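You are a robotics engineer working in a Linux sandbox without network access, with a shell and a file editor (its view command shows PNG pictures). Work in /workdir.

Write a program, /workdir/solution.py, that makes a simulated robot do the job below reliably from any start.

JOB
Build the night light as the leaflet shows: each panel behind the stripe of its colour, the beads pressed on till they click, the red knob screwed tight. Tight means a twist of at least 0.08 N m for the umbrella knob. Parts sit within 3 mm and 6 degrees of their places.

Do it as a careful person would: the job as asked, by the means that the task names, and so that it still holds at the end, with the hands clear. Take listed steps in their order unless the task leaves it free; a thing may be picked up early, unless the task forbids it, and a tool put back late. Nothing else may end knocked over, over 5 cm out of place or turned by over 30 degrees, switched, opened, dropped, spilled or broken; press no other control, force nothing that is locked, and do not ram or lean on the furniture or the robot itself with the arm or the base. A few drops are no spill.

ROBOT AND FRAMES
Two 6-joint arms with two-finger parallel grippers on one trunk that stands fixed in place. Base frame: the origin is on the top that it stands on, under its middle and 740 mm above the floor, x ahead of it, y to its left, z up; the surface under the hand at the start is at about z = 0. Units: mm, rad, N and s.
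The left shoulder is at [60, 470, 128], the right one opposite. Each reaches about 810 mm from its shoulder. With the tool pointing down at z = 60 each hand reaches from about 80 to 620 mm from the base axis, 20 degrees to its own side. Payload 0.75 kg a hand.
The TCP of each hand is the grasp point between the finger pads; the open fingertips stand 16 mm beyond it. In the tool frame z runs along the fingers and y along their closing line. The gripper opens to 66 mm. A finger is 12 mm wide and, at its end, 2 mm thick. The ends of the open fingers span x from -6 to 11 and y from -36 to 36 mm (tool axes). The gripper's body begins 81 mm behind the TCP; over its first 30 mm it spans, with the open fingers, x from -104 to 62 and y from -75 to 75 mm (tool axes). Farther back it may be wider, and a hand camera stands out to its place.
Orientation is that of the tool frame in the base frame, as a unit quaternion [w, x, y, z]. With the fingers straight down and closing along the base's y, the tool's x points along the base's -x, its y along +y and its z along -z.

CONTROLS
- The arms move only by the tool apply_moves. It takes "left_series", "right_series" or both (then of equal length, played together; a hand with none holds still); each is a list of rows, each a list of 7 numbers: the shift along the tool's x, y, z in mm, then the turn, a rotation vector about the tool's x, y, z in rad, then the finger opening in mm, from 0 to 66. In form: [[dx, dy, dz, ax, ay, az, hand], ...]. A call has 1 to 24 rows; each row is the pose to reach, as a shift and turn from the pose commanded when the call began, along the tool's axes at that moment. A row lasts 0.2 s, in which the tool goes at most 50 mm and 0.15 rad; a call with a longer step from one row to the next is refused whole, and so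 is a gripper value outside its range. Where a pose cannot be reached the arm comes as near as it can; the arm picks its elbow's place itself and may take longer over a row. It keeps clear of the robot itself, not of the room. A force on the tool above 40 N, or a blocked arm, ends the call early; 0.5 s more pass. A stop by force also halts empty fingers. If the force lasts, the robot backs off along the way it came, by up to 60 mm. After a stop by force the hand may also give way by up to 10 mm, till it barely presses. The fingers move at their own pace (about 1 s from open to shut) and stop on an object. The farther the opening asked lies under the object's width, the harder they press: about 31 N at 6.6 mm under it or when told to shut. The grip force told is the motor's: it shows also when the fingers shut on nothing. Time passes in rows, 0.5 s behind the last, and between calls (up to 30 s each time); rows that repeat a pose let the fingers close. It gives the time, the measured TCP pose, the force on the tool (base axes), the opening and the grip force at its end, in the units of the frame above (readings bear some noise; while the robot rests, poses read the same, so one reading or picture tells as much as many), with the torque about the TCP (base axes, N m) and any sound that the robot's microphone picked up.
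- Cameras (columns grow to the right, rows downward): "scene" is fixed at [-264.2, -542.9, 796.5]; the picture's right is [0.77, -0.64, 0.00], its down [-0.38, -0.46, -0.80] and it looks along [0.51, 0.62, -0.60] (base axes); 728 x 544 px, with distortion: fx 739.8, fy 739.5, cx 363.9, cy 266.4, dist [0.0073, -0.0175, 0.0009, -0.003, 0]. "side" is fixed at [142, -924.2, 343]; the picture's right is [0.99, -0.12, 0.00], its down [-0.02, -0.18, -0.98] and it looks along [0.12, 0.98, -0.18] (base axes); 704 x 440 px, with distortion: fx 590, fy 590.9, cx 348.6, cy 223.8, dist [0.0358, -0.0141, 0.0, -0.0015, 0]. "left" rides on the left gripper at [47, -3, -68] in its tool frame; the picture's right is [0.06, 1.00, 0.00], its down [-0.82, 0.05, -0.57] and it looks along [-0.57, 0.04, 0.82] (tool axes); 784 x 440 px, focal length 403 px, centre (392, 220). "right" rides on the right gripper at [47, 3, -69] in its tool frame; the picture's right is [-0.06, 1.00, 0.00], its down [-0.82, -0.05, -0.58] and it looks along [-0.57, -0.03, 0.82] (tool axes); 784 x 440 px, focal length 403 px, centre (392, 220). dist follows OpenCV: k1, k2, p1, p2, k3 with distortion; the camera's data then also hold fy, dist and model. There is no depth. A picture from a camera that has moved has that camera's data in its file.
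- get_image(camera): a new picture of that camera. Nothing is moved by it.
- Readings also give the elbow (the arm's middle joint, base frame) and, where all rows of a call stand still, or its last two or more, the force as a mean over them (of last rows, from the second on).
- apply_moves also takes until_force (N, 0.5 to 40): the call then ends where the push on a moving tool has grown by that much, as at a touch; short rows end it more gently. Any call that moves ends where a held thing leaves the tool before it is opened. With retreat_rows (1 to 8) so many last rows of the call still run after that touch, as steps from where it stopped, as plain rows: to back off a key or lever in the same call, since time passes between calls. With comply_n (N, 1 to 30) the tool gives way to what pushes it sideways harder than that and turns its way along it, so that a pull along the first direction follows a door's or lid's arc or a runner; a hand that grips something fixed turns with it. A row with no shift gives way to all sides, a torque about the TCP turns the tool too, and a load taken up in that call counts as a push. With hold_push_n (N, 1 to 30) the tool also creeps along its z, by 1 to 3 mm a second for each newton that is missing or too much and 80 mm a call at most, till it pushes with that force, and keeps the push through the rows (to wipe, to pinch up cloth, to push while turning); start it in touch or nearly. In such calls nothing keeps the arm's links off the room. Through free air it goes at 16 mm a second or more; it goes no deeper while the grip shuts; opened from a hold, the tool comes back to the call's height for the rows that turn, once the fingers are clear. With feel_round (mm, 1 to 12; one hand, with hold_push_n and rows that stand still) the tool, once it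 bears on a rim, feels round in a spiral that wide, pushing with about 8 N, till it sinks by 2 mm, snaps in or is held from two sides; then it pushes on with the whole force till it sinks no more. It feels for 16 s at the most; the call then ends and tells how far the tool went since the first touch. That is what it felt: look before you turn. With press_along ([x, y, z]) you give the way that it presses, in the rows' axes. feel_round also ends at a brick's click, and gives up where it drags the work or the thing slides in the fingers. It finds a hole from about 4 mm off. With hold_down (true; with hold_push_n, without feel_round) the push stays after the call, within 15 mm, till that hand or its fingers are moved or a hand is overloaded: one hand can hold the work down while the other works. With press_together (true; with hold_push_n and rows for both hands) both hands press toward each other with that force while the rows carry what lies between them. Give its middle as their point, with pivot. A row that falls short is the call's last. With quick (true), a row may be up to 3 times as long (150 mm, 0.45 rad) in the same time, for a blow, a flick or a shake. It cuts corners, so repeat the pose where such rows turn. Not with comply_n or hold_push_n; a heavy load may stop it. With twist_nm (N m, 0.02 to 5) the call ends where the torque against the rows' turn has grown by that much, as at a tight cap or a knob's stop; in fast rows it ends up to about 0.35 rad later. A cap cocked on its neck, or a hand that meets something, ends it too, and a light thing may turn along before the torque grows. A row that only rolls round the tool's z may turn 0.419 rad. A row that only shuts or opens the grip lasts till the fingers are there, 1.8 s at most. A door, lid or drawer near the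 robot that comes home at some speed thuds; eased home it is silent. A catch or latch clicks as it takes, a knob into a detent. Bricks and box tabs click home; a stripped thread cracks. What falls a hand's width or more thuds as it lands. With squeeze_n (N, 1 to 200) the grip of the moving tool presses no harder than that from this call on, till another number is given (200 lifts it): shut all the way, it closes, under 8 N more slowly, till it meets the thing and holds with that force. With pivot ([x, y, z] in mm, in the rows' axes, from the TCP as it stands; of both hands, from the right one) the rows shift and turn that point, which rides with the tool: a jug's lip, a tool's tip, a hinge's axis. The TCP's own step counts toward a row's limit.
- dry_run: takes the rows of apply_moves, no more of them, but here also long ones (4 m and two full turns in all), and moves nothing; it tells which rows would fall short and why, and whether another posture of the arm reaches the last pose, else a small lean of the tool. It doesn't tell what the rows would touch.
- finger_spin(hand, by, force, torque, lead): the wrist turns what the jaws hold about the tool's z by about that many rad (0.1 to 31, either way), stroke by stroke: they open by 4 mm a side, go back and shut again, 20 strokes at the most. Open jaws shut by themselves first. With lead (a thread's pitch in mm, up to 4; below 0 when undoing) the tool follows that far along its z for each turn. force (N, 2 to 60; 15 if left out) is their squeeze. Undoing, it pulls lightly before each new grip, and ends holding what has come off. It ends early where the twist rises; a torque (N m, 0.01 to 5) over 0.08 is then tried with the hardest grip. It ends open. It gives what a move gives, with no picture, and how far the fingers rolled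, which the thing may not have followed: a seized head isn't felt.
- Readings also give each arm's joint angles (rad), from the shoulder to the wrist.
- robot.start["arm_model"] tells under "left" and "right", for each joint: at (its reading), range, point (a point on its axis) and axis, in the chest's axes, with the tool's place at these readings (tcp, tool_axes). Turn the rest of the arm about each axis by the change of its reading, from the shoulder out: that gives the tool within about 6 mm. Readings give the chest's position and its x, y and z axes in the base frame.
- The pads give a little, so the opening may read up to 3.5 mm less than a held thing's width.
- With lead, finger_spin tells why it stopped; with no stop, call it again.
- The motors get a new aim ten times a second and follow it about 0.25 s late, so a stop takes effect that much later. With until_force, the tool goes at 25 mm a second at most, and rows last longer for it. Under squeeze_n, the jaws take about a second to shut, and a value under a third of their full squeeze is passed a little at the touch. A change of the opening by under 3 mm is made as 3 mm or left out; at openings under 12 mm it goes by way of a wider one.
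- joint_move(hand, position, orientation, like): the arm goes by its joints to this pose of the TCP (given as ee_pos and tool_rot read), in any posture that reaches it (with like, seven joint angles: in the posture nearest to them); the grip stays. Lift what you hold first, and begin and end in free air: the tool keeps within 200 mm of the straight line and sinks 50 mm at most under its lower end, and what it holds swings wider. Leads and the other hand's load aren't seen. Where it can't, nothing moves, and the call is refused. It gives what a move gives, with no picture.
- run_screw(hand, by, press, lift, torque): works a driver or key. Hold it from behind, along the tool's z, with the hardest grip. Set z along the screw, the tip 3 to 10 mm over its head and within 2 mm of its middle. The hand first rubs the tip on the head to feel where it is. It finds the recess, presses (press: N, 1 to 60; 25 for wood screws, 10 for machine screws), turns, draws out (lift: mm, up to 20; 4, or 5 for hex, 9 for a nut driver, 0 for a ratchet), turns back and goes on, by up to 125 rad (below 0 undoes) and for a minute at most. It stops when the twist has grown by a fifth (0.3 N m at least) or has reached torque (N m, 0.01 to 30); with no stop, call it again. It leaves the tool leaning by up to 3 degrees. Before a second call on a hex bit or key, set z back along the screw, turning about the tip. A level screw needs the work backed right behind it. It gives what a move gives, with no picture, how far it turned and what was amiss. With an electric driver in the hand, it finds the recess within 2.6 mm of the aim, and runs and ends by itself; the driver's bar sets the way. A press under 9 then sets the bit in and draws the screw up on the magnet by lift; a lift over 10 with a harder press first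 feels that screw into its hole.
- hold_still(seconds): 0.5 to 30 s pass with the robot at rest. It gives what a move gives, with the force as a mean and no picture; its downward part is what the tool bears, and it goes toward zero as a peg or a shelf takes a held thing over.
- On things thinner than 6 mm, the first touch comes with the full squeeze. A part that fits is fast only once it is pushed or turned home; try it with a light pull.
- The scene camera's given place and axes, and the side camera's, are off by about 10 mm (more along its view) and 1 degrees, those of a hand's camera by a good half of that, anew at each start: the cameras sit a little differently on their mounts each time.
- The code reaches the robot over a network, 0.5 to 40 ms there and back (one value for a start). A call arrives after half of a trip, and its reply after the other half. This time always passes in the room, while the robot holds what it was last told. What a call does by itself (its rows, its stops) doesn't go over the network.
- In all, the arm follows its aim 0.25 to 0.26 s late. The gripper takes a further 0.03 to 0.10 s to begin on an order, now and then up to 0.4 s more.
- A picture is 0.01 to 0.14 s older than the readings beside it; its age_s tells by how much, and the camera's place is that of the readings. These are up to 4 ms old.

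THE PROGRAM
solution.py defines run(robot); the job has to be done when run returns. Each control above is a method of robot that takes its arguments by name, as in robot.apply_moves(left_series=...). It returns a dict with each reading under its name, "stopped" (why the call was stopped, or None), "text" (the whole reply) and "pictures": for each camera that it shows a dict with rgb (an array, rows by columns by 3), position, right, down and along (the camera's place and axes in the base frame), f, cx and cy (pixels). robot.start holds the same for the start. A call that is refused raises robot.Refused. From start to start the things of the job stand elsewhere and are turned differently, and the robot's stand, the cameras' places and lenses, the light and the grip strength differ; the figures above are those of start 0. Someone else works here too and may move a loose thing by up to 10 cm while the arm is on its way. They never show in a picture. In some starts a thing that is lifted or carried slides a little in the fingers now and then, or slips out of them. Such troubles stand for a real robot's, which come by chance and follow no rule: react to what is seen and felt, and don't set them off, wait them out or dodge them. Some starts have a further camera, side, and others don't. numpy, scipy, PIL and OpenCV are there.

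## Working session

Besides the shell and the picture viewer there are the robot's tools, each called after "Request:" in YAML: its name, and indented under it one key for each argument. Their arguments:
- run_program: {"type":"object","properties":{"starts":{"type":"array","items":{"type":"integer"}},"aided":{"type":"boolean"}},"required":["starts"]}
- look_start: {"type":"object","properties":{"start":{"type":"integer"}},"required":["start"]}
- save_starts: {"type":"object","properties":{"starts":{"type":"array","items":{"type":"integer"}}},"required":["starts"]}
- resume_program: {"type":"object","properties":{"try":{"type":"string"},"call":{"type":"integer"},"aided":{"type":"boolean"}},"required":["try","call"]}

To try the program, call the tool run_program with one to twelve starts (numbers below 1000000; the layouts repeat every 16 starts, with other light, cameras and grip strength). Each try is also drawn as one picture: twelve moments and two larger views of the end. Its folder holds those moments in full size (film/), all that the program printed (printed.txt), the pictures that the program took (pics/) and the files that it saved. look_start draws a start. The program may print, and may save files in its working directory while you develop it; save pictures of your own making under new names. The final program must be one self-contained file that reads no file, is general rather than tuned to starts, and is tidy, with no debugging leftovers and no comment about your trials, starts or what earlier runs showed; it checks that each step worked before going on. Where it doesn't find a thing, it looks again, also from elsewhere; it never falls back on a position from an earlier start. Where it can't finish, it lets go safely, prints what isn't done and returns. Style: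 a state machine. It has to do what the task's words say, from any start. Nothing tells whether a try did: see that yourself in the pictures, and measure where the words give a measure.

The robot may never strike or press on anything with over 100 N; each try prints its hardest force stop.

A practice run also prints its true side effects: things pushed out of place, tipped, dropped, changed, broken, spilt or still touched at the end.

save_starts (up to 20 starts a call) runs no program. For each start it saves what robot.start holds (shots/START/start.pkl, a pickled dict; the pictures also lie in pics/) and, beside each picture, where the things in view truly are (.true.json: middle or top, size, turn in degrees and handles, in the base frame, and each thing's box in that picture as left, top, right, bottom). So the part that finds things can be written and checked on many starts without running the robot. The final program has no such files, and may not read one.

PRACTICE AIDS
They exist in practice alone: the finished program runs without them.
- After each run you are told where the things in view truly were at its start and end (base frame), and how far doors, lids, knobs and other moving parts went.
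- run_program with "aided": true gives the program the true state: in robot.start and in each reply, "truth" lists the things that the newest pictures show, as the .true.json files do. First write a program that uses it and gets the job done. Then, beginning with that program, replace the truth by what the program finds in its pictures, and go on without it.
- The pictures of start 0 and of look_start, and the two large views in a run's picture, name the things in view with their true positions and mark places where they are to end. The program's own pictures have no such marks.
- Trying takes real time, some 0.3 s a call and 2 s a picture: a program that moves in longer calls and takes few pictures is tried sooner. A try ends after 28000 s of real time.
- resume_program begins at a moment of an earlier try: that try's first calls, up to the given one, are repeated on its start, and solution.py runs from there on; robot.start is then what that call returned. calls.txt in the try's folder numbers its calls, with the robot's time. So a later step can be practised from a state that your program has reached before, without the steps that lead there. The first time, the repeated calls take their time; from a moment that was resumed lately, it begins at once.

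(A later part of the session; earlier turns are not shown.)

```bash
cd /workdir && cat src/10_* src/20_* src/25_*
```

```text
import collections
import contextlib
import copy
import dataclasses
import functools
import heapq
import itertools
import re

import cv2
import numpy as np
from scipy.spatial import ConvexHull
from scipy.spatial.transform import Rotation

# ---------------------------------------------------------------- geometry

X, Y, Z = np.eye(3)
DEG = np.pi / 180
QUARTER = np.pi / 2


def rot(vector):
    return cv2.Rodrigues(np.asarray(vector, float))[0]


def pose(place=(0, 0, 0), turn=(0, 0, 0)):
    """A 4 x 4 pose from a place and a rotation vector or matrix."""
    result = np.eye(4)
    result[:3, :3] = turn if np.ndim(turn) == 2 else rot(turn)
    result[:3, 3] = place
    return result


def upright(place, yaw=0.0):
    return pose(place, Z * yaw)


def inv(frame):
    return pose(-frame[:3, :3].T @ frame[:3, 3], frame[:3, :3].T)


def carry(frame, points):
    return np.asarray(points, float) @ frame[:3, :3].T + frame[:3, 3]


def twist(six):
    return pose(six[:3], six[3:])


def untwist(frame):
    return np.r_[frame[:3, 3], Rotation.from_matrix(frame[:3, :3]).as_rotvec()]


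def adjoint(frame):
    """Turns a small twist along the frame's axes into one along the axes it is given in."""
    turn = frame[:3, :3]
    return np.block([[turn, np.cross(np.eye(3), frame[:3, 3]) @ turn], [0 * turn, turn]])


def shifted(frame, by):
    return pose(by) @ frame


def stretch(one, other):
    """How far apart two poses of the hand are, with turns counted at its edge."""
    turn = np.arccos(np.clip((np.trace(one[:3, :3].T @ other[:3, :3]) - 1) / 2, -1, 1))
    return np.hypot(norm(one[:3, 3] - other[:3, 3]), 80 * turn)


def yaw_of(frame):
    return np.arctan2(frame[1, 0], frame[0, 0])


def lean_of(frame):
    return np.arccos(np.clip(frame[2, 2], -1, 1))


def wrap(angle, period=2 * np.pi):
    return (angle + period / 2) % period - period / 2


def norm(vector):
    return np.linalg.norm(vector, axis=-1)


def unit(vector):
    return vector / (norm(vector)[..., None] + 1e-12)


def grid(*axes):
    return np.stack(np.meshgrid(*axes, indexing='ij'), -1).reshape(-1, len(axes))


def span(reach, step):
    return np.arange(-round(reach / step), round(reach / step) + 1) * float(step)


def hand_pose(place, yaw=0.0, tilt=(0, 0, 0)):
    """Fingers down, camera looking toward yaw, then tilted about the base's axes."""
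    return pose(place, rot(tilt) @ rot(Z * yaw) @ np.diag([-1.0, 1.0, -1.0]))


# ------------------------------------------------------------------ shapes

def box(low, high):
    return grid(*zip(low, high))


def ring(radius, z, sides=32, centre=(0, 0), phase=0.0):
    angles = phase + np.arange(sides) * 2 * np.pi / sides
    return np.c_[centre[0] + radius * np.cos(angles), centre[1] + radius * np.sin(angles),
                 np.full(sides, float(z))]


def turned(*profile, sides=32, phase=0.0):
    """The corners of a turned body from (radius, height) pairs."""
    return np.vstack([ring(radius, z, sides, phase=phase) for radius, z in profile])


def rectangle(x0, y0, x1, y1, z):
    return np.array([(x0, y0, z), (x1, y0, z), (x1, y1, z), (x0, y1, z)], float)


def four_times(corners):
    return [carry(upright((0, 0, 0), k * QUARTER), corners) for k in range(4)]


class Shape:
    """A rigid thing: convex solids that hide what is behind them, and edges to look for.

    An edge sample is a row of: place, direction, the normals of its two faces, the way out
    of the thing, the colour change on going in, and its kind.
    """

    SMOOTH, CREASE, MARK = range(3)

    def __init__(self, tone=(0, 0, 0)):
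        self.tone = tone
        self.hulls, self.solids, self.corners = [], [], np.zeros((0, 3))
        self.edges = np.zeros((0, 19))

    def line(self, start, end, faces, out, tone, kind, step=None):
        start, end = np.asarray(start, float), np.asarray(end, float)
        length = norm(end - start)
        trim = min(0.7 + length / 80, length / 2)
        count = int((length - 2 * trim) / (step or 0.35 * np.sqrt(length))) + 1
        stops = np.linspace(trim, length - trim, count) if count > 1 else np.array([length / 2])
        way = (end - start) / length
        rest = np.r_[way, faces[0], faces[1], out, unit(np.asarray(tone, float)), kind]
        rows = np.c_[start + stops[:, None] * way, np.tile(rest, (count, 1))]
        self.edges = np.vstack([self.edges, rows])
        return self

    def mark(self, corners, tone, step=None):
        """The outline, anticlockwise, of a patch or hole in a face that looks up."""
        for start, end in zip(corners, np.roll(corners, -1, 0)):
            self.line(start, end, (Z, Z), unit(np.cross(end - start, Z)), tone, self.MARK, step)
        return self

    def band(self, corners, tone):
        """A line, anticlockwise, round an upright wall; tone is the colour change on going up."""
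        for start, end in zip(corners, np.roll(corners, -1, 0)):
            out = unit(np.cross(end - start, Z))
            self.line(start, end, (out, out), -Z, tone, self.MARK)
        return self

    def solid(self, corners, edges=True, tone=None, crease=50 * DEG):
        hull = ConvexHull(corners)
        planes = hull.equations
        self.hulls.append(planes[np.unique(planes.round(5), axis=0, return_index=True)[1]])
        self.solids.append(corners[hull.vertices])
        self.corners = np.vstack(self.solids)
        for face, (tips, others) in enumerate(zip(hull.simplices, hull.neighbors)):
            for k, other in enumerate(others):
                one, two = planes[face, :3], planes[other, :3]
                if edges and other > face and one @ two < 0.99999:
                    kind = self.CREASE if one @ two < np.cos(crease) else self.SMOOTH
                    self.line(*corners[np.delete(tips, k)], (one, two), unit(one + two),
                              self.tone if tone is None else tone, kind)
        return self

    def done(self):
        """Drop the edges along which two solids join."""
        touching = sum(depth_in(hull, self.edges[:, :3]) > -0.05 for hull in self.hulls)
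        self.edges = self.edges[touching < 2]
        return self

    def hides(self, eye, points, grown=0.0):
        """Which of the points lie behind the shape as seen from eye (all in its frame)."""
        hidden = np.zeros(len(points), bool)
        rays = points - eye
        short = 1 - 0.4 / norm(rays)
        for hull in self.hulls:
            rate = rays @ hull[:, :3].T
            rate[np.abs(rate) < 1e-9] = 1e-9
            cut = (grown - hull[:, :3] @ eye - hull[:, 3]) / rate
            enter = np.where(rate < 0, cut, 0).max(1)
            leave = np.where(rate > 0, cut, 1).min(1)
            hidden |= enter < np.minimum(leave, short)
        return hidden

    def skin(self):
        """Points all over its surface."""
        low, high = self.corners.min(0) - 3, self.corners.max(0) + 4
        points, found = grid(*map(np.arange, low, high, [5] * 3)), [self.corners]
        for hull in self.hulls:
            heights = points @ hull[:, :3].T + hull[:, 3]
            near = np.abs(heights.max(1)) < 3
            found.append(points[near] - hull[heights[near].argmax(1), :3] * heights[near].max(1)[:, None])
        points = np.vstack(found)
        return points[np.max([depth_in(hull, points) for hull in self.hulls], 0) > -0.2]


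def depth_in(hull, points):
    return -(points @ hull[:, :3].T + hull[:, 3]).max(1)


Body = collections.namedtuple('Body', 'shape pose')


def joined(bodies):
    """Several bodies as one shape."""
    whole = Shape()
    for shape, frame in bodies:
        rows = shape.edges.copy()
        rows[:, :15] = (rows[:, :15].reshape(-1, 3) @ frame[:3, :3].T).reshape(-1, 15)
        rows[:, :3] += frame[:3, 3]
        whole.edges = np.vstack([whole.edges, rows])
        whole.hulls += [hull @ inv(frame) for hull in shape.hulls]
    return whole


# ------------------------------------------------------------------- parts

WOOD = np.array([220, 175, 120.0])
DARKER, LIGHTER = (-1, -1, -1), (1, 1, 1)
STRIPES = {'blue': (60, 100, 200), 'green': (80, 165, 70), 'yellow': (228, 200, 60), 'pink': (235, 150, 185)}
PLATE_TOP, POCKET_DEPTH = 18.0, 12.0
CORNER = 42.0
POST_TOP, PIN_TOP = 90.0, 107.0
ROOF_THICKNESS, BOSS_TOP, STUD_TOP, PITCH = 6.0, 21.0, 30.0, 1.0


def make_plate():
    """The base; its frame is on the top face, with x toward the blue stripe."""
    shape = Shape()
    for k, colour in enumerate(STRIPES.values()):
        turn = upright((0, 0, 0), k * QUARTER)
        shape.line(*carry(turn, [(60, -52, -0.9), (60, 52, -0.9)]), (Z, Z), turn[:3, 0], LIGHTER, Shape.MARK, 3)
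        shape.mark(carry(turn, rectangle(49, -28, 57, 28, 0.15)), np.log(colour / WOOD), 2)
        shape.mark(carry(turn, rectangle(35.8, 35.8, 48.2, 48.2, -1)), DARKER, 2)
    return shape.mark(ring(20.65, 0, 48), DARKER)


def make_post():
    """Its frame is on the shoulder above the tenon."""
    shape = Shape()
    for rib in four_times(np.vstack([box((2.43, 2.43, 0), (9.12, 9.12, 89.07)), rectangle(3.37, 3.37, 8.18, 8.18, POST_TOP)])):
        shape.solid(rib, crease=30 * DEG)
    shape.solid(box((-4.3, -4.3, 0), (4.3, 4.3, 89)))
    shape.solid(turned((3.05, 89), (3.05, 104), (1.4, PIN_TOP + 0.1), sides=20))
    return shape.solid(np.vstack([box((-6, -6, -11), (6, 6, 0)), rectangle(-5, -5, 5, 5, -12)])).done()


def make_panel():
    """Seen edge on, only its short edges tell how it hangs; so they count several times."""
    shape = Shape().solid(np.vstack([box((-36.45, -2.05, 3), (36.45, 2.05, 89)), rectangle(-33.45, -2.05, 33.45, 2.05, 0)]))
    shape.edges = np.repeat(shape.edges, np.where(np.abs(shape.edges[:, 4]) > 0.9, 5, 1), 0)
    return shape


def make_light():
    shape = Shape().solid(turned((17, 0), (19, 2), (19, 26.4), (17, 28.4)))
    return shape.solid(turned((5.5, 28.4), (6.4, 33), (3, 41)), tone=(0.6, 0.4, -1)).done()


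def make_roof():
    shape = Shape().solid(np.vstack([ring(6.5, z, centre=corner) for corner in grid([-53.5, 53.5], [-53.5, 53.5])
                                     for z in (0, ROOF_THICKNESS)]))
    for corner in grid([-CORNER, CORNER], [-CORNER, CORNER]):
        shape.mark(ring(3.75, ROOF_THICKNESS, 16, corner), DARKER)
    shape.solid(turned((12, ROOF_THICKNESS), (12, BOSS_TOP - 1), (11, BOSS_TOP)))
    shape.solid(turned((2.9, BOSS_TOP), (2.9, 29), (1.8, STUD_TOP), sides=16), tone=(-1, 0, 1)).done()
    return shape.band(ring(12.05, ROOF_THICKNESS + 0.05), DARKER).band(ring(12, BOSS_TOP - 1.05), LIGHTER)


def make_bead():
    shape = Shape((-1, 0.2, 0.2)).solid(turned((7.95, 0), (7.95, 12.4), (7.63, 14), (4.1, 17.45)))
    return shape.mark(ring(4.1, 17.45, 16), (0, 0, 0))


def make_knob():
    """Its frame has the corners of the umbrella on its axes."""
    canopy = turned((23.6, 8.7), (22.6, 17), (16.45, 24.3), (6.2, 28.4), sides=8)
    shape = Shape((1, -0.5, -0.5)).solid(canopy, crease=25 * DEG).solid(turned((10, 0), (10, 8.7)))
    return shape.solid(turned((1.6, 28.4), (1.6, 34.5), sides=12), tone=(0, 0, 0)).done()


PLATE = make_plate()


def block(half_x, half_y, low, high):
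    return Shape().solid(box((-half_x, -half_y, low), (half_x, half_y, high)), False)


JIG = block(73, 73, -18, -9).solid(box((-60, -60, -9), (60, 60, -1.8)), False)
POST_RACK, PANEL_RACK = block(26, 26, -16, -0.7), block(49, 22, -3, 9)
TRUNK = Shape().solid(turned((55, 0), (55, 110)), False).solid(turned((32, 110), (32, 600)), False)
ARM_FOOT = Shape().solid(turned((105, 0), (105, 14)), False).solid(turned((65, 14), (65, 170)), False)


@dataclasses.dataclass(eq=False)
class Kind:
    """A kind of part, and how it is found, held and fitted."""

    name: str
    shape: Shape
    signs: list             # points at which it shows a colour, or must not show it
    width: float            # between the fingers
    pinch: tuple            # where the pads take it
    entry: float            # how far above its seat it first meets it
    leeway: float = 0.8     # how far off to the side it may then be
    perch: float = 0.0      # how far above its seat it stays till it is pressed or screwed home
    level: float = 0.0      # the height of its seat over the base
    period: float = 0.0     # the turn after which it looks the same; 0 if it is round
    flats: tuple = ()       # the turns of the hand that put the pads on faces; any if empty
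    tilt: float = 0.0       # how far the hand may lean in taking it
    rest: float = 0.0       # the height of its frame where it waits
    rack: Shape = None      # the piece of rack that it waits in

    @property
    def radius(self):
        return norm(self.shape.corners[:, :2]).max()

    @property
    def top(self):
        return self.shape.corners[:, 2].max()


POST = Kind('post', make_post(),
            [(np.vstack([ring(6, 88, 4), ring(4, 70, 4), [(0, 0, 98)]]), 'timber', True),
             (np.vstack([ring(5, 20, 4), ring(5, 45, 4)]), 'timber', True),
             (np.vstack([ring(20, 100, 8), ring(6, 122, 3)]), 'wood', False)],
            width=18, pinch=(0, 0, 50), entry=12, period=QUARTER, flats=np.arange(4) * QUARTER,
            rest=16, rack=POST_RACK)
PANELS = [Kind(f'{colour} panel', make_panel(),
               [(grid(span(30, 15), [0], [68, 76, 84]), colour, True), (grid([-43, 43], [0], [84]), colour, False),
                (grid(span(30, 30), [0], [99]), colour, False)],
               width=4, pinch=(-16, 0, 70), entry=POST_TOP, period=np.pi, flats=(0, np.pi),
               rest=3, rack=PANEL_RACK) for colour in STRIPES]
LIGHT = Kind('light', make_light(), [(ring(2.5, 34, 4), 'flame', True), (ring(14, 27, 8), 'pale', True)],
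             width=38, pinch=(0, 0, 21), entry=POCKET_DEPTH, leeway=1.3, level=-POCKET_DEPTH, tilt=20 * DEG)
ROOF = Kind('roof', make_roof(),
            [(np.vstack(four_times(grid([53], [-53, -25, 0, 25], [6]))), 'wood', True), (ring(25, 6, 8), 'wood', True),
             (np.vstack(four_times(grid([70], [-45, 0, 45], [0]))), 'wood', False)],
            width=24, pinch=(0, 0, 15), entry=PIN_TOP - POST_TOP, leeway=1.2,
            level=POST_TOP, period=QUARTER, tilt=40 * DEG)
BEAD = Kind('bead', make_bead(), [(ring(4, 9, 6), 'teal', True), (ring(19, 9, 8), 'teal', False)],
            width=16, pinch=(0, 0, 12), entry=PIN_TOP - POST_TOP - ROOF_THICKNESS, leeway=1.1, perch=1.3,
            level=POST_TOP + ROOF_THICKNESS, tilt=40 * DEG)
KNOB = Kind('knob', make_knob(), [(ring(16, 18, 8), 'red', True), (ring(34, 18, 8), 'red', False)],
            width=43, pinch=(-3.5, 0, 13), entry=STUD_TOP - BOSS_TOP, leeway=1.0, perch=5.6,
            level=POST_TOP + BOSS_TOP, period=np.pi / 4, flats=(np.arange(8) + 0.5) * np.pi / 4, tilt=30 * DEG)

OPEN = 66.0
PADS = pose((3.5, 0, 9))
TIPS = pose((3.7, 0, 14.75))
CAMERA_PLACE = np.array([47.0, -3.0, -69.0])


def make_finger(side):
    """One finger in the tool's frame, with the jaws shut."""
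    flip = np.array([1.0, side, 1.0])
    shape = Shape()
    shape.solid(flip * np.vstack([rectangle(-1.3, 0, 8.8, 1.7, 14.75), rectangle(-17.6, 4.4, 17.3, 21.5, -30)]), False)
    shape.solid(flip * np.vstack([rectangle(-17.6, 4.4, 17.3, 21.5, -30), rectangle(-26, 5, 20, 27, -37),
                                  rectangle(-31, 6, 29, 28, -49), rectangle(-27, 6, 30, 28, -81)]), False)
    for start, end, out in (((8.76, -0.07, 14.75), (-1.33, -0.07, 14.75), -Y),
                            ((8.58, 1.72, 14.75), (14.41, 14.98, -15), X + Y),
                            ((-1.33, -0.07, 14.75), (-17.57, 4.42, -30), -X - Y)):
        eye = unit(CAMERA_PLACE)
        shape.line(flip * start, flip * end, (eye, eye), unit(flip * out), DARKER, Shape.MARK, 1.5)
    return shape


FINGERS = {side: make_finger(side) for side in (-1, 1)}
PALM = np.vstack([grid(np.linspace(-104, 62, 30), span(75, 5), [-81]), grid(np.linspace(35, 70, 8), span(20, 5), [-55]),
                  turned((45, -120), (45, -160), (45, -200), sides=24)])


def fingers_at(hand, gap):
    return [Body(shape, hand @ pose(Y * side * gap / 2)) for side, shape in FINGERS.items()]


def finger_outline(gap):
    shape = Shape()
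    for finger, frame in fingers_at(np.eye(4), gap):
        shape.edges = np.vstack([shape.edges, finger.edges + np.r_[frame[:3, 3], np.zeros(16)]])
    return shape
```

```bash
cd /workdir && cat src/30_* src/35_* src/40_* src/45_*
```

```text
# ------------------------------------------------------------------ vision

def camera_pose(picture):
    axes = np.array([picture['right'], picture['down'], picture['along']], float).T
    u, _, v = np.linalg.svd(axes)
    return pose(picture['position'], u @ v)


class View:
    """A picture, where it was taken from, and the bodies of the hand that were in front."""

    def __init__(self, picture, camera=None, hand=None, blockers=()):
        self.image = cv2.GaussianBlur(np.asarray(picture['rgb'], np.float32), (0, 0), 0.6)
        self.size = np.array(self.image.shape[1::-1])
        self.focal = picture['f']
        self.centre = np.array([picture['cx'], picture['cy']]) - 0.5
        self.told = camera_pose(picture)
        self.camera = self.told if camera is None else camera
        self.hand, self.blockers = hand, list(blockers)
        self.usable = np.ones(self.image.shape[:2], bool)

    def seen_from(self, frame):
        """The same picture with its poses given in another frame."""
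        view, back = copy.copy(self), inv(frame)
        view.camera, view.hand = back @ self.camera, back @ self.hand
        view.blockers = [Body(shape, back @ place) for shape, place in self.blockers]
        return view

    def pixels(self, local):
        return local[..., :2] / np.maximum(local[..., 2:], 1e-3) * self.focal + self.centre

    def project(self, points):
        return self.pixels(carry(inv(self.camera), points))

    def on_level(self, pixels, z):
        """Where the rays through these pixels meet the level z."""
        flat = (np.asarray(pixels, float) - self.centre) / self.focal
        rays = np.concatenate([flat, np.ones_like(flat[..., :1])], -1) @ self.camera[:3, :3].T
        return self.camera[:3, 3] + rays * (z - self.camera[2, 3]) / rays[..., 2:]

    def inside(self, pixels, margin=3):
        return ((pixels > margin) & (pixels < self.size - 1 - margin)).all(-1)

    def sees(self, points, others=()):
        """Which points are in the picture and not behind the hand or the other bodies."""
        pixels = self.project(points)
        seen = self.inside(pixels)
        seen[seen] = self.usable[tuple(pixels[seen].round().astype(int).T[::-1])]
        for shape, frame in [*self.blockers, *others]:
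            back = inv(frame)
            seen[seen] = ~shape.hides(carry(back, self.camera[:3, 3]), carry(back, points[seen]), 0.6)
        return seen

    @staticmethod
    def sample(image, pixels, how=cv2.INTER_LINEAR):
        pixels = np.asarray(pixels, np.float32)
        return cv2.remap(image, pixels[..., 0], pixels[..., 1], how, borderMode=cv2.BORDER_REPLICATE)

    def colours(self):
        """Masks of the parts' colours, and as 'clear' of what the hand does not hide."""
        width, height = self.size
        flat = (grid(np.arange(2, height, 4), np.arange(2, width, 4))[:, ::-1] - self.centre) / self.focal
        clear = self.sees(carry(self.camera, np.c_[flat, np.ones(len(flat))] * 300))
        clear = cv2.resize(clear.reshape(height // 4, -1).astype(np.uint8), (width, height))
        return {name: (mask * clear).astype(np.uint8) * 255 for name, mask in {**colour_masks(self), 'clear': 1}.items()}


Edges = collections.namedtuple('Edges', 'points normals tones')
Fit = collections.namedtuple('Fit', 'pose share count information')


def visible_edges(view, shape, frame, others=()):
    """The edge samples that should show, with their normals in the picture, pointing in."""
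    to_camera = inv(view.camera) @ frame
    eye = inv(to_camera)[:3, 3]
    rows = shape.edges
    sight = unit(eye - rows[:, :3])
    one, two = (sight * rows[:, 6:9]).sum(1), (sight * rows[:, 9:12]).sum(1)
    outline = (one > 0) != (two > 0)
    wanted = outline | ((np.minimum(one, two) > 0.08) & (rows[:, 18] != Shape.SMOOTH))
    wanted &= norm(np.cross(sight, rows[:, 3:6])) > 0.15
    rows, outline = rows[wanted], outline[wanted]
    shown = view.sees(carry(frame, rows[:, :3]), others) & ~shape.hides(eye, rows[:, :3], -0.03)
    rows, outline = rows[shown], outline[shown]
    pixels = view.pixels(carry(to_camera, rows[:, :3]))
    along = unit(view.pixels(carry(to_camera, rows[:, :3] + 0.1 * rows[:, 3:6])) - pixels)
    outward = view.pixels(carry(to_camera, rows[:, :3] + 0.1 * rows[:, 12:15])) - pixels
    normals = along[:, ::-1] * [-1, 1]
    normals[(normals * outward).sum(1) > 0] *= -1
    toned = outline | (rows[:, 18] == Shape.MARK)
    return Edges(rows[:, :3], normals, rows[:, 15:18] * toned[:, None])


def contrast(outer, inner, tones):
    """How strong each edge is for its brightness; zero where the colour changes the wrong way."""
    change = np.log((np.maximum(inner, 0) + 20) / (np.maximum(outer, 0) + 20))
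    return norm(change) * ((change * tones).sum(-1) >= 0.15 * norm(change) * norm(tones))


def match_edges(view, edges, to_camera, reach):
    """For each sample the place of the best edge within reach pixels, and whether one is."""
    pixels = view.pixels(carry(to_camera, edges.points))
    steps = span(reach + 1.5, 0.5)
    line = pixels[:, None] + steps[:, None] * edges.normals[:, None]
    along = (edges.normals[:, ::-1] * [-1, 1])[:, None]
    colours = sum(view.sample(view.image, line + k * along, cv2.INTER_CUBIC) for k in (-1, 0, 1)) / 3
    strength = norm(colours[:, 4:] - colours[:, :-4])
    before, peak, after = strength[:, :-2], strength[:, 1:-1], strength[:, 2:]
    steps = steps[3:-3]
    clear = contrast(colours[:, 1:-5], colours[:, 5:-1], edges.tones[:, None])
    clear *= (peak >= after) & (peak > before) & (peak > 5) & (clear > 0.05)
    worth = np.sqrt(clear) * np.exp(-0.75 * (steps / reach) ** 2)
    best = np.arange(len(worth)), worth.argmax(1)
    bend = before[best] - 2 * peak[best] + after[best] - 1e-9
    offset = steps[best[1]] + 0.5 * np.clip(0.5 * (before[best] - after[best]) / bend, -1, 1)
    return pixels + offset[:, None] * edges.normals, worth[best] > 0


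def misfit(view, to_camera, points, normals, targets):
    """The samples' distances from their edges, and how a twist of the thing changes them."""
    local = carry(to_camera, points)
    errors = ((targets - view.pixels(local)) * normals).sum(1)
    slope = np.c_[normals, -(normals * local[:, :2]).sum(1) / local[:, 2]] * view.focal / local[:, 2:]
    slope = slope @ to_camera[:3, :3]
    return errors, np.c_[slope, np.cross(points, slope)]


def fit(views, shape, start, spread, others=(), reaches=(4, 2.5, 1.5, 1.5), about=None):
    """Move a shape from start till its edges lie on those of the pictures.

    spread says how far it may be off (mm, rad) along and about the axes of the frame about,
    which are its own unless given.
    """
    scale = (np.eye(6) if about is None else adjoint(inv(about) @ start)) / np.maximum(spread, 1e-4)[:, None]
    stiffness = scale.T @ scale
    frame = start
    for reach in reaches:
        found, count = [], 0
        for view in views:
            edges = visible_edges(view, shape, frame, others)
            count += len(edges.points)
            if len(edges.points):
                targets, hit = match_edges(view, edges, inv(view.camera) @ frame, reach)
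                found.append((view, edges.points[hit], edges.normals[hit], targets[hit]))
        if not found:
            return Fit(start, 0.0, 0, stiffness)
        for _ in range(3):
            parts = [misfit(view, inv(view.camera) @ frame, *rest) for view, *rest in found]
            errors, slopes = (np.concatenate(column) for column in zip(*parts))
            weights = 1.5 / (1 + (errors / max(0.7, reach / 2)) ** 2) ** 2
            information = slopes.T @ (slopes * weights[:, None]) + stiffness
            pull = slopes.T @ (weights * errors) - stiffness @ untwist(inv(start) @ frame)
            frame = frame @ twist(np.linalg.solve(information, pull))
    return Fit(frame, (np.abs(errors) < 0.8).sum() / count, count, information)


def search(views, shape, start, twists, blur, others=(), about=None, faint=0.25):
    """Of the poses that the twists lead to, the one whose edges the pictures bear out best."""
    about = start if about is None else about
    turns = Rotation.from_rotvec(twists[:, 3:]).as_matrix()
    worth, shown = np.zeros(len(twists)), np.full(len(twists), 10.0)
    for view in views:
        edges = visible_edges(view, shape, start, others)
        some = slice(None, None, len(edges.points) // 250 + 1)
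        points, normals, tones = (column[some] for column in edges)
        if not len(points):
            continue
        soft = np.log(cv2.GaussianBlur(view.image, (0, 0), blur) + 20)
        to_camera, points = inv(view.camera) @ about, carry(inv(about) @ start, points)
        for first in range(0, len(twists), 2000):
            lot = slice(first, first + 2000)
            moved = points @ turns[lot].transpose(0, 2, 1) + twists[lot, None, :3]
            pixels = view.pixels(carry(to_camera, moved)).astype(np.float32)
            step = (normals * blur).astype(np.float32)
            change = view.sample(soft, pixels + step) - view.sample(soft, pixels - step)
            strength = np.sqrt(np.einsum('ijk,ijk->ij', change, change))
            inside = view.inside(pixels)
            strength *= (np.einsum('ijk,jk->ij', change, tones) >= 0.15 * strength * norm(tones)) & inside
            worth[lot] += (strength / (strength + faint)).sum(1)
            shown[lot] += inside.sum(1)
    worth = worth / shown - 1e-6 * norm(twists)
    return about @ twist(twists[worth.argmax()]) @ inv(about) @ start


def twist_grid(**reaches):
    """Twists on a grid; x, y, z shift and rx, ry, rz turn, each given as (reach, step)."""
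    return grid(*[span(*reaches.get(name, (0, 1))) for name in ('x', 'y', 'z', 'rx', 'ry', 'rz')])


# Each colour's hue and hue tolerance (degrees) and its range of saturation.
HUES = {'wood': (33, 11, 0.16, 0.68), 'yellow': (50, 12, 0.58, 1), 'green': (108, 32, 0.33, 1),
        'teal': (174, 16, 0.4, 1), 'blue': (218, 20, 0.42, 1), 'pink': (335, 16, 0.2, 0.8),
        'red': (0, 10, 0.48, 1), 'timber': (31, 10, 0.33, 0.8), 'flame': (44, 12, 0.14, 0.6), 'pale': (0, 181, -1, 0.14)}


def colour_masks(view):
    """Which pixels have which colour, judged against the grey of the table."""
    some = view.image[::6, ::6].reshape(-1, 3)
    plain = some[(some.max(1) > 60) & (np.ptp(some, axis=1) < 0.25 * some.max(1))]
    grey = np.median(plain, 0) if len(plain) > 50 else np.full(3, 150.0)
    hue, saturation, value = cv2.split(cv2.cvtColor((view.image / grey).astype(np.float32), cv2.COLOR_RGB2HSV))
    masks = {name: (np.abs(wrap(hue - centre, 360)) < width) & (saturation > low) & (saturation <= high) & (value > 0.14)
             for name, (centre, width, low, high) in HUES.items()}
    masks['wood'] &= value > 0.55
    masks['timber'] &= value > 0.3
    masks['pale'] &= value > 0.85
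    return masks


def mask_dark_fingers(view):
    """Before the camera's seat is known, the fingers are told by their colour."""
    dark = (view.image.max(2) < 55) & (np.ptp(view.image, axis=2) < 13)
    square = np.ones((9, 9), np.uint8)
    view.usable = cv2.dilate(cv2.morphologyEx(dark.astype(np.uint8), cv2.MORPH_OPEN, square), square) == 0
    view.blockers = []
    return view


def spot_plate(view):
    """A rough pose of the base from the colours of its stripes."""
    masks = colour_masks(view)
    spots = {name: carry(upright((0, 0, 0), k * QUARTER), grid([53], span(24, 8), [0])) for k, name in enumerate(STRIPES)}
    spots['wood'] = np.vstack(four_times(grid([32], [-20, 0, 20], [0])))
    wood = np.argwhere(masks['wood'][::3, ::3])[:, ::-1] * 3
    places = np.unique((view.on_level(wood, PLATE_TOP) / 5).round(), axis=0) * 5
    places = places[norm(places - view.camera[:3, 3]) < 600]
    if not len(places):
        return np.eye(4)
    yaws = np.arange(48) * np.pi / 24
    worth = np.zeros((len(yaws), len(places)))
    for name, points in spots.items():
        mask = cv2.GaussianBlur(cv2.dilate(masks[name].astype(np.float32), np.ones((7, 7))), (0, 0), 2)
        for row, yaw in zip(worth, yaws):
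            row += view.sample(mask, view.project(places[:, None] + points @ rot(Z * yaw).T)).mean(1) / len(spots)
    turn, place = np.unravel_index(worth.argmax(), worth.shape)
    return upright((*places[place, :2], PLATE_TOP), yaws[turn])


def sight_plate(view, guess, reach):
    """Fit the base in one picture whose camera pose is only roughly known."""
    start = search([view], PLATE, guess, twist_grid(x=(reach, 1.5), y=(reach, 1.5)), 3)
    return fit([view], PLATE, start, np.r_[30, 30, 30, 0.1, 0.1, 0.1], reaches=(12, 8, 5, 3, 2, 1.5))


# --------------------------------------------------------------------- arm

JOINTS = [0, 1, 3, 4, 5, 6]


class Chain:
    """The six turning joints of an arm, as the robot describes them."""

    def __init__(self, model, chest):
        self.zero = np.array(model['at'])[JOINTS]
        self.limits = np.array(model['range'])[JOINTS].T
        self.points = carry(chest, np.array(model['point'])[JOINTS])
        self.axes = unit(np.array(model['axis'])[JOINTS]) @ chest[:3, :3].T
        u, _, v = np.linalg.svd(np.array(model['tool_axes']).T)
        self.tool = chest @ pose(model['tcp'], u @ v)

    def links(self, angles):
        """The tool's pose and each joint's point and axis."""
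        frame, points, axes = np.eye(4), [], []
        for point, axis, angle in zip(self.points, self.axes, angles - self.zero):
            points.append(carry(frame, point))
            axes.append(frame[:3, :3] @ axis)
            turn = rot(axis * angle)
            frame = frame @ pose(point - turn @ point, turn)
        return frame @ self.tool, np.array(points), np.array(axes)

    def forward(self, angles):
        return self.links(angles)[0]

    def solve(self, goal, angles):
        """The joint angles for goal, starting from angles; None if there are none nearby."""
        for _ in range(30):
            frame, points, axes = self.links(angles)
            turn = untwist(goal @ inv(frame))[3:]
            error = np.r_[goal[:3, 3] - frame[:3, 3], turn * 200]
            if norm(error) < 0.003:
                return angles
            slopes = np.c_[np.cross(axes, frame[:3, 3] - points), axes * 200].T
            step = np.linalg.solve(slopes.T @ slopes + np.eye(6), slopes.T @ error)
            angles = angles + step * min(1, 0.4 / np.abs(step).max())
        return None

    def torques(self, angles, force):
        """The torque at each joint (N m) that makes the tool push with a force."""
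        frame, points, axes = self.links(angles)
        return np.cross(axes, frame[:3, 3] - points) @ force / 1000

    def weight(self, angles):
        """Roughly the torque of the arm's own weight at each joint (N m)."""
        frame, points, axes = self.links(angles)
        ends = [points[1], points[2], points[4], frame[:3, 3]]
        torque = np.zeros(6)
        for k, count in enumerate((2, 4, 6)):
            levers = ((ends[k] + ends[k + 1]) / 2 - points[:count]) / 1000
            torque[:count] += (axes[:count] * np.cross(levers, -8.6 * Z)).sum(1)
        return torque


class Calibration:
    """What the motors' readings miss: joint offsets, the camera's seat, the table's slope."""

    SPREAD = np.r_[[0.03] * 6, [7.0] * 3, [0.015] * 3, 4.0, 0.012, 0.012, 30.0, 30.0, 0.2]

    def __init__(self, chain, mount):
        self.chain, self.told_mount = chain, mount
        self.fingers = np.eye(4)
        self.take(np.zeros(15))

    def take(self, values):
        self.offsets = values[:6].copy()
        self.mount = self.told_mount @ twist(values[6:12])
        self.world = pose(Z * values[12], (values[13], values[14], 0))

    def hand(self, angles):
        return self.world @ self.chain.forward(angles + self.offsets) @ self.fingers

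    def camera(self, angles):
        return self.world @ self.chain.forward(angles + self.offsets) @ self.mount

    def angles(self, hand, near):
        angles = self.chain.solve(inv(self.world) @ hand @ inv(self.fingers), near + self.offsets)
        return None if angles is None else angles - self.offsets

    def solve(self, sightings, plate):
        """Fit everything to sightings of the plate: (joint angles, its Fit in the camera).

        Returns the plate's pose and each sighting's misfit in standard deviations.
        """
        scales = []
        for _, seen in sightings:
            to_camera = adjoint(seen.pose)
            doubt = to_camera @ np.linalg.inv(seen.information) @ to_camera.T
            doubt += np.diag([0.15] * 3 + [0.0004] * 3) ** 2
            scales.append(np.linalg.cholesky(np.linalg.inv(doubt)).T)

        def plate_at(values):
            return upright((*(plate[:2, 3] + values[15:17]), PLATE_TOP), yaw_of(plate) + values[17])

        def errors(scaled):
            values = scaled * self.SPREAD
            self.take(values)
            back = inv(plate_at(values))
            rows = [scale @ untwist(seen.pose @ back @ self.camera(angles))
                    for (angles, seen), scale in zip(sightings, scales)]
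            return np.r_[np.concatenate(rows), scaled]

        scaled = np.zeros(len(self.SPREAD))
        for _ in range(4):
            now = errors(scaled)
            slopes = np.array([(errors(scaled + step) - now) / 0.01 for step in np.eye(len(scaled)) * 0.01])
            scaled -= np.linalg.lstsq(slopes.T, now, rcond=None)[0]
        misfits = errors(scaled)[:-len(scaled)].reshape(-1, 6)
        return plate_at(scaled * self.SPREAD), np.sqrt((misfits ** 2).mean(1))
```

```bash
cd /workdir && cat src/47_* src/50_* src/55_*
```

```text
class Friction:
    """How far each soft joint trails its command, learned from the moves made so far."""

    def __init__(self):
        usual = [[0, 0, 3, 0], [-2.6, -2, 1.7, 1.75], [-9.2, 0, 7.6, 0.3],
                 [0, -1.2, 3.6, 0.15], [1, -0.7, 4, 0.1], [1, 0, 3.6, 0]]
        self.values = np.array(usual) / 1000
        self.doubt = np.tile(np.diag([1.5, 0.4, 1, 0.2]) ** 2 / 1e6, (6, 1, 1))

    @staticmethod
    def terms(torque, ways):
        return np.c_[np.ones(6), torque, ways, ways * np.abs(torque)]

    def lag(self, torque, ways):
        return (self.terms(torque, ways) * self.values).sum(1)

    def learn(self, torque, ways, lag, moved):
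        for joint, terms in enumerate(self.terms(torque, ways)):
            surprise = lag[joint] - terms @ self.values[joint]
            if moved[joint] and abs(surprise) < 0.02:
                pull = self.doubt[joint] @ terms
                gain = pull / (terms @ pull + 0.002 ** 2)
                self.values[joint] += gain * surprise
                self.doubt[joint] += np.diag([0.15, 0, 0.1, 0]) ** 2 / 1e6 - np.outer(gain, pull)


class Trouble(Exception):
    """A step did not go as it should."""


class Arm:
    """One arm, moved and read in true coordinates."""

    WALL_GAP = 113.0
    GIVE = np.array([2.4, 2.4, 2.4, 12, 12, 12]) / 1000     # of each joint, rad per N m

    def __init__(self, robot, side):
        start = robot.start
        self.robot, self.side = robot, side
        chest = pose(start['chest position'], np.array(start['chest axes']).T)
        self.chain = Chain(start['arm_model'][side], chest)
        self.shoulder = self.chain.points[1]
        self.friction = Friction()
        self.reply = start
        self.mounts = [inv(self.told_pose()) @ camera_pose(start['pictures'][side])]
        self.calibration = Calibration(self.chain, self.mounts[0])
        self.opening = OPEN
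        self.command = None
        self.sounds = []
        self.take(start)

    # What the arm tells.

    def reading(self, name):
        return np.array(self.reply[f'{self.side}_{name}'], float)

    def told_pose(self):
        return pose(self.reading('ee_pos'), Rotation.from_quat(np.roll(self.reading('tool_rot'), -1)).as_matrix())

    def take(self, reply):
        self.reply = reply
        rough = self.reading('joint angles')[JOINTS]
        exact = self.chain.solve(self.told_pose(), rough)
        self.angles = rough if exact is None else exact
        self.gap = float(self.reading('finger_gap'))
        self.force = self.reading('contact_force')
        self.listen(reply)
        if 'commanded pose is now the measured' in reply['text']:
            self.command = self.told_pose()

    def listen(self, reply):
        self.sounds += re.findall('snap|pop|crack|thud', str(reply.get('heard')))

    @property
    def hand(self):
        return self.calibration.hand(self.angles)

    def angles_at(self, view):
        angles = self.chain.solve(view.told @ inv(self.calibration.told_mount), self.angles)
        return self.angles if angles is None else angles

    def look(self):
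        reply = self.robot.get_image(camera=self.side)
        self.listen(reply)
        view = View(reply['pictures'][self.side])
        self.mounts.append(inv(self.told_pose()) @ view.told)
        self.angles = self.angles_at(view)
        return self.place_view(view, self.angles)

    def place_view(self, view, angles):
        view.hand = self.calibration.hand(angles)
        view.camera = self.calibration.camera(angles)
        view.blockers = fingers_at(view.hand, self.gap)
        return view

    # Where the arm can go.

    def polar(self, hand):
        """A hand's pose as seen from the shoulder: radius, bearing, height, tilt and spin."""
        dx, dy = hand[:2, 3] - self.shoulder[:2]
        bearing = np.arctan2(dy, dx)
        turn = rot(-Z * bearing) @ hand[:3, :3] @ hand_pose(0)[:3, :3]
        tilt = unit(np.cross(Z, turn[:, 2])) * lean_of(turn)
        return np.r_[np.hypot(dx, dy), bearing, hand[2, 3], tilt[:2], yaw_of(rot(-tilt) @ turn)]

    def from_polar(self, values):
        radius, bearing, z, roll, pitch, spin = values
        return upright((*self.shoulder[:2], 0), bearing) @ hand_pose((radius, 0, z), spin, (roll, pitch, 0))

    def allows(self, angles):
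        """Whether the joints are within their ranges, and the arm is clear of the wall beside it."""
        low, high = self.chain.limits
        swing = angles[0] * np.sign(self.shoulder[1])
        heel = (300 * np.sin(-angles[1]) + 20) * np.sin(swing) + 35 * np.cos(swing)
        return (low + 0.04 < angles).all() and (angles < high - 0.04).all() and angles[2] > 0.5 and heel < self.WALL_GAP

    def posture(self, hand):
        """The joint angles for a pose, or None if the arm cannot get there."""
        _, bearing, *_, spin = self.polar(hand)
        angles = self.calibration.angles(hand, np.array([-bearing, 0.2, 1.8, 0, 1.1, spin]))
        return angles if angles is not None and self.allows(angles) else None

    def eased(self, hand, leans=(4, -4, 8, -8, 14, -14)):
        """The pose, leant in or out by so many degrees if the arm cannot get there otherwise."""
        options = (self.from_polar(self.polar(hand) + [0, 0, 0, 0, lean * DEG, 0]) for lean in (0, *leans))
        return next((option for option in options if self.posture(option) is not None), hand)

    def backed(self, hand, by):
        return self.eased(hand @ pose(-Z * by))

    def way_to(self, start, goal, stride):
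        """Poses from start to goal, a row apart, slower toward the end."""
        first, last = self.polar(start), self.polar(goal)
        change = last - first
        length = norm(change[:3] * [1, max(first[0], last[0]), 1])
        turn = norm(np.r_[change[3:5], max(abs(change[5]), abs(change[5] + change[1]))])
        count = int(np.ceil(max(length / stride, turn / 0.13, 1)))
        stops = np.arange(1, count + 1) / count
        if length / count > 12 or turn / count > 0.05:
            stops = np.r_[stops[:-1], 1 - 0.3 / count, 1]
        return [self.from_polar(first + stop * (last - first)) for stop in stops]

    # Moving.

    def jump(self, goal):
        """Go by the joints; afterwards the commanded pose is known exactly."""
        angles = self.posture(goal)
        if angles is None:
            raise Trouble('a pose is out of reach')
        ways = np.sign(angles - self.angles)
        command = self.chain.forward(angles + self.friction.lag(self.chain.weight(angles), ways))
        quaternion = np.roll(Rotation.from_matrix(command[:3, :3]).as_quat(), 1)
        reply = self.robot.joint_move(hand=self.side, position=command[:3, 3].tolist(),
                                      orientation=quaternion.tolist(), like=np.insert(angles, 2, 0).tolist())
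        self.command = command
        self.take(reply)

    def play(self, commands):
        """Send commanded poses as rows; returns why the call was stopped, if it was."""
        for first in range(0, len(commands), 24):
            lot = commands[first:first + 24]
            rows = [[*untwist(inv(self.command) @ command).tolist(), float(self.opening)] for command in lot]
            reply = self.robot.apply_moves(**{f'{self.side}_series': rows})
            self.command = lot[-1]
            self.take(reply)
            if reply['stopped']:
                return reply['stopped']
        return None

    def move(self, *goals, stride=36.0, **how):
        starts = [self.hand, *goals]
        return self.follow(*[self.way_to(start, goal, stride) for start, goal in zip(starts, goals)], **how)

    def follow(self, *paths, opening=None, push=0.0):
        """Go along the paths with the joints' sag and friction made up for, bearing down with push N."""
        self.opening = self.opening if opening is None else opening
        commands, angles = [], self.angles
        for path in paths:
            for hand in path:
                ahead = self.calibration.angles(hand, angles)
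                if ahead is None:
                    raise Trouble('a move leads out of reach')
                strain = self.GIVE * self.chain.torques(ahead, -Z * push)
                ways = np.clip((ahead + strain - angles) * len(path) / 0.0008, -1, 1)
                lag = self.friction.lag(self.chain.weight(ahead), ways) + strain
                commands += self.rows_to(commands[-1] if commands else self.command, self.chain.forward(ahead + lag))
                angles = ahead
        before = self.angles
        stopped = self.play(commands)
        if not (stopped or push):
            moved = (self.angles - before) * ways > 0.004
            self.friction.learn(self.chain.weight(angles), ways, angles + lag - self.angles, moved)
        return stopped

    @staticmethod
    def rows_to(start, end):
        step = untwist(inv(start) @ end)
        count = int(max(norm(step[:3]) / 49, norm(step[3:]) / 0.147)) + 1
        return [start @ twist(step * (k + 1) / count) for k in range(count)]

    def grip(self, opening):
        self.opening = opening
        self.play([self.command])

    def spin(self, turns, torque):
        """Turn what stands between the fingers along its thread; tells whether the twist rose to torque."""
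        self.take(self.robot.finger_spin(hand=self.side, by=2 * np.pi * turns, force=15, torque=torque,
                                         lead=float(np.copysign(PITCH, turns))))
        self.command, self.opening = self.told_pose(), min(self.gap, OPEN)
        return 'torque asked' in str(self.reply['stopped'])


# ---------------------------------------------------------------- planning

class Space:
    """The free room for the hand, and what it carries, among some bodies."""

    CELL, ORIGIN, SIZE = 2.0, np.array([-300, -500]), (600, 620)
    MARGINS = (1, 3, 6, 10, 16)
    FLOORS = (1, 1, 1, 20, 48)      # the wide margins also keep clear of loose parts that are not known
    STRIDES = {0: 3, 1: 4, 3: 6, 6: 11, 10: 20, 16: 36}     # mm a row, by the margin that is kept

    def __init__(self, arm, bodies, opening, load=None):
        self.arm = arm
        heights = np.full(self.SIZE, -99, np.float32)
        solids = [carry(frame, solid) for shape, frame in bodies for solid in shape.solids]
        for solid in sorted(solids, key=lambda corners: corners[:, 2].max()):
            cv2.fillConvexPoly(heights, cv2.convexHull(self.cells(solid)[:, ::-1].copy()), solid[:, 2].max())
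        discs = [cv2.getStructuringElement(cv2.MORPH_ELLIPSE, (margin | 1,) * 2) for margin in self.MARGINS]
        self.levels = np.array([np.maximum(cv2.dilate(heights, disc) + margin, floor)
                                for disc, margin, floor in zip(discs, self.MARGINS, self.FLOORS)])
        moving = fingers_at(np.eye(4), opening) + ([load] if load else [])
        self.points = np.vstack([PALM] + [carry(frame, shape.skin) for shape, frame in moving])

    def cells(self, points):
        cells = ((points[:, :2] - self.ORIGIN) / self.CELL).round()
        return np.clip(cells, 0, np.array(self.SIZE) - 1).astype(np.int32)

    def margin(self, hand):
        """The widest of the margins that the hand keeps there; 0 if it touches."""
        points = carry(hand, self.points)
        x, y = self.cells(points).T
        return (0, *self.MARGINS)[(points[:, 2] > self.levels[:, x, y]).all(1).sum()]

    def clearance(self, hand):
        """The margin kept there; 0 also if the arm cannot get there."""
        margin = self.margin(hand)
        return margin if margin and self.arm.posture(hand) is not None else 0

    def stops(self, start, goal):
        """Postures worth going through: behind, over and between two poses."""
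        arm = self.arm
        first, last = arm.polar(start), arm.polar(goal)
        places = [arm.polar(hand @ pose(-Z * by)) for hand in (start, goal) for by in (30, 70)]
        places += [end + [out, 0, up, 0, 0, 0] for end in (first, last) for out, up in grid([0, 50, -50], [25, 60, 110, 170])]
        for share, height in grid([0.3, 0.7], [200, 260]):
            places.append(first + share * (last - first))
            places[-1][2] = height
        hands = [arm.eased(arm.from_polar(place), (12, -12, 25, -25)) for place in places]
        return [arm.posture(hand) for hand in hands if self.clearance(hand)]

    def leg(self, first, last, ends):
        """The poses, their spacing and their margins on turning the joints evenly; None if the hand would touch."""
        count = int(norm((last - first) * [450, 400, 300, 150, 150, 80]) / 9) + 1
        before, steps = self.arm.calibration.hand(first), []
        for angles in np.linspace(first, last, count + 1)[1:]:
            hand = self.arm.calibration.hand(angles)
            margin = self.margin(hand) if self.arm.allows(angles) else 0
            if not margin and min(stretch(hand, end) for end in ends) > 12:
                return None
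            steps.append((hand, stretch(before, hand), margin))
            before = hand
        return steps

    def route(self, goal):
        """Poses a row apart that lead to the goal, keeping wide margins where they can; None if there is no way."""
        arm = self.arm
        if arm.posture(goal) is None:
            return None
        postures = [arm.angles, arm.posture(goal), *self.stops(arm.hand, goal)]
        hands = [arm.calibration.hand(angles) for angles in postures]
        ways, queue, order = {0: (0.0, [])}, [], itertools.count()

        def offer(cost, stop, source, steps=None):
            heapq.heappush(queue, (cost + stretch(hands[stop], goal), next(order), cost, stop, source, steps))

        reached = 0
        while reached != 1:
            for stop in set(range(len(hands))) - set(ways) if reached is not None else ():
                offer(ways[reached][0] + stretch(hands[reached], hands[stop]) + 15, stop, reached)
            if not queue:
                return None
            *_, cost, stop, source, steps = heapq.heappop(queue)
            reached = None
            if stop in ways:
                continue
            if steps:
                ways[stop], reached = (cost, ways[source][1] + steps), stop
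            elif steps := self.leg(postures[source], postures[stop], hands[:2]):
                risk = sum(length * (36 / self.STRIDES[margin]) ** 1.6 for _, length, margin in steps)
                offer(ways[source][0] + risk + 15, stop, source, steps)
        return self.paced(ways[1][1])

    def paced(self, steps):
        """Thin the steps out to rows, slowly where there is little room and toward the end."""
        margins = [margin for *_, margin in steps] + [6]
        rows, due, before = [], 0.0, self.arm.hand
        for k, (hand, length, _) in enumerate(steps):
            turn = norm(untwist(inv(before) @ hand)[3:])
            share = max(length / self.STRIDES[min(margins[max(k - 2, 0):k + 4])], turn / 0.13)
            if due and due + share > 1:
                rows, due = rows + [before], 0.0
            due, before = due + share, hand
        return rows + [before]


def share_in_sight(hand, points, bodies):
    """How many of the points no body would hide from the hand's camera."""
    eye, hidden = carry(hand, CAMERA_PLACE), np.zeros(len(points), bool)
    for shape, frame in bodies:
        hidden |= shape.hides(carry(inv(frame), eye), carry(inv(frame), points))
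    return 1 - hidden.mean()


def around(hand, target, distance):
    """Poses that look at the target from all sides, first those across the hand's present view."""
    return [aimed(target, yaw_of(hand) + turn * DEG, (0, -15 * DEG), distance) for turn in (90, -90, 0, 45, -45, 135, -135, 180)]


def aimed(target, yaw, tilt, distance):
    """The pose of the hand from which its camera has the target well in the picture."""
    hand = hand_pose(0, yaw, rot(Z * yaw) @ np.r_[tilt, 0])
    return shifted(hand, target - carry(hand, CAMERA_PLACE + distance * rot(Y * -21 * DEG) @ Z))


# ------------------------------------------------------------------- setup

# Poses from which the table is looked over: radius, bearing, height, outward lean, spin (mm, degrees).
LOOKOUTS = [(270, -31, 250, 0, -49), (380, -20, 220, -20, -150), (380, -65, 280, -20, -150), (460, -65, 280, 0, -45),
            (460, -65, 240, -10, 30), (460, -50, 260, 0, 120), (300, -80, 280, 0, 150), (300, -70, 230, 0, -165),
            (320, -30, 220, 0, 30), (330, -55, 240, 0, -100)]
# Views of the base that move every joint: yaw, two tilts (degrees) and distance.
TOUR = [(-150, -25, 20, 230), (-150, 25, 0, 270), (-120, 25, -20, 330), (-30, -25, -20, 330), (30, -25, 20, 270),
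        (60, -25, -20, 330), (30, 25, -20, 270), (-30, 25, -20, 330), (-30, 25, 20, 230)]


def lookouts(arm):
    return [arm.from_polar((radius, bearing * DEG, z, 0, lean * DEG, spin * DEG))
            for radius, bearing, z, lean, spin in LOOKOUTS]


def park(arm):
    """Take an idle arm over to its own side."""
    side = np.sign(arm.shoulder[1])
    if arm.hand[1, 3] * side < 300:
        arm.jump(hand_pose((380, 440 * side, 240)))


def calibrate(arm):
    """Find the base, and learn from views of it where the hand truly is.

    Returns the base's pose and the pictures taken.
    """
    views, sightings = [], []

    def sight(view, guess, reach):
        found = sight_plate(view, guess, reach)
        views.append(view)
        if found.share > 0.7 and found.count > 200:
            sightings.append((view, found._replace(pose=inv(view.camera) @ found.pose)))
        return upright((*found.pose[:2, 3], PLATE_TOP), yaw_of(found.pose))

    def solve(plate):
        return arm.calibration.solve([(arm.angles_at(view), found) for view, found in sightings], plate)

    for lookout in lookouts(arm):
        arm.jump(lookout)
        view = mask_dark_fingers(arm.look())
        plate = sight(view, spot_plate(view), 9)
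        if sightings:
            break
    else:
        raise Trouble('the base is nowhere to be seen')
    for yaw, roll, pitch, distance in TOUR:
        plate, _ = solve(plate)
        hand = aimed(plate[:3, 3], yaw * DEG, np.array([roll, pitch]) * DEG, distance)
        if arm.posture(hand) is not None:
            arm.move(hand)
            sight(mask_dark_fingers(arm.look()), plate, 24)
    first = arm.mounts[0]
    mount = first @ twist(np.mean([untwist(inv(first) @ mount) for mount in arm.mounts], 0))
    arm.calibration = Calibration(arm.chain, mount)
    plate, misfits = solve(plate)
    while misfits.max() > 4 and len(sightings) > 5:
        del sightings[misfits.argmax()]
        plate, misfits = solve(plate)
    if len(sightings) < 5 or misfits.max() > 4:
        raise Trouble('the views of the base do not agree')

    for view in views:
        view.camera, view.usable[:] = arm.calibration.mount, True
    fingers = fit(views[1::2], finger_outline(arm.gap), np.eye(4), [0, 0, 0, 0, 0, 0.05], reaches=(12, 8, 4, 2, 1.5))
    fingers = fit(views[1::2], finger_outline(arm.gap), fingers.pose, [1, 1, 1, 0, 0, 0.05], reaches=(3, 2, 1.5))
    arm.calibration.fingers = fingers.pose
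    return plate, [arm.place_view(view, arm.angles_at(view)) for view in views]
```

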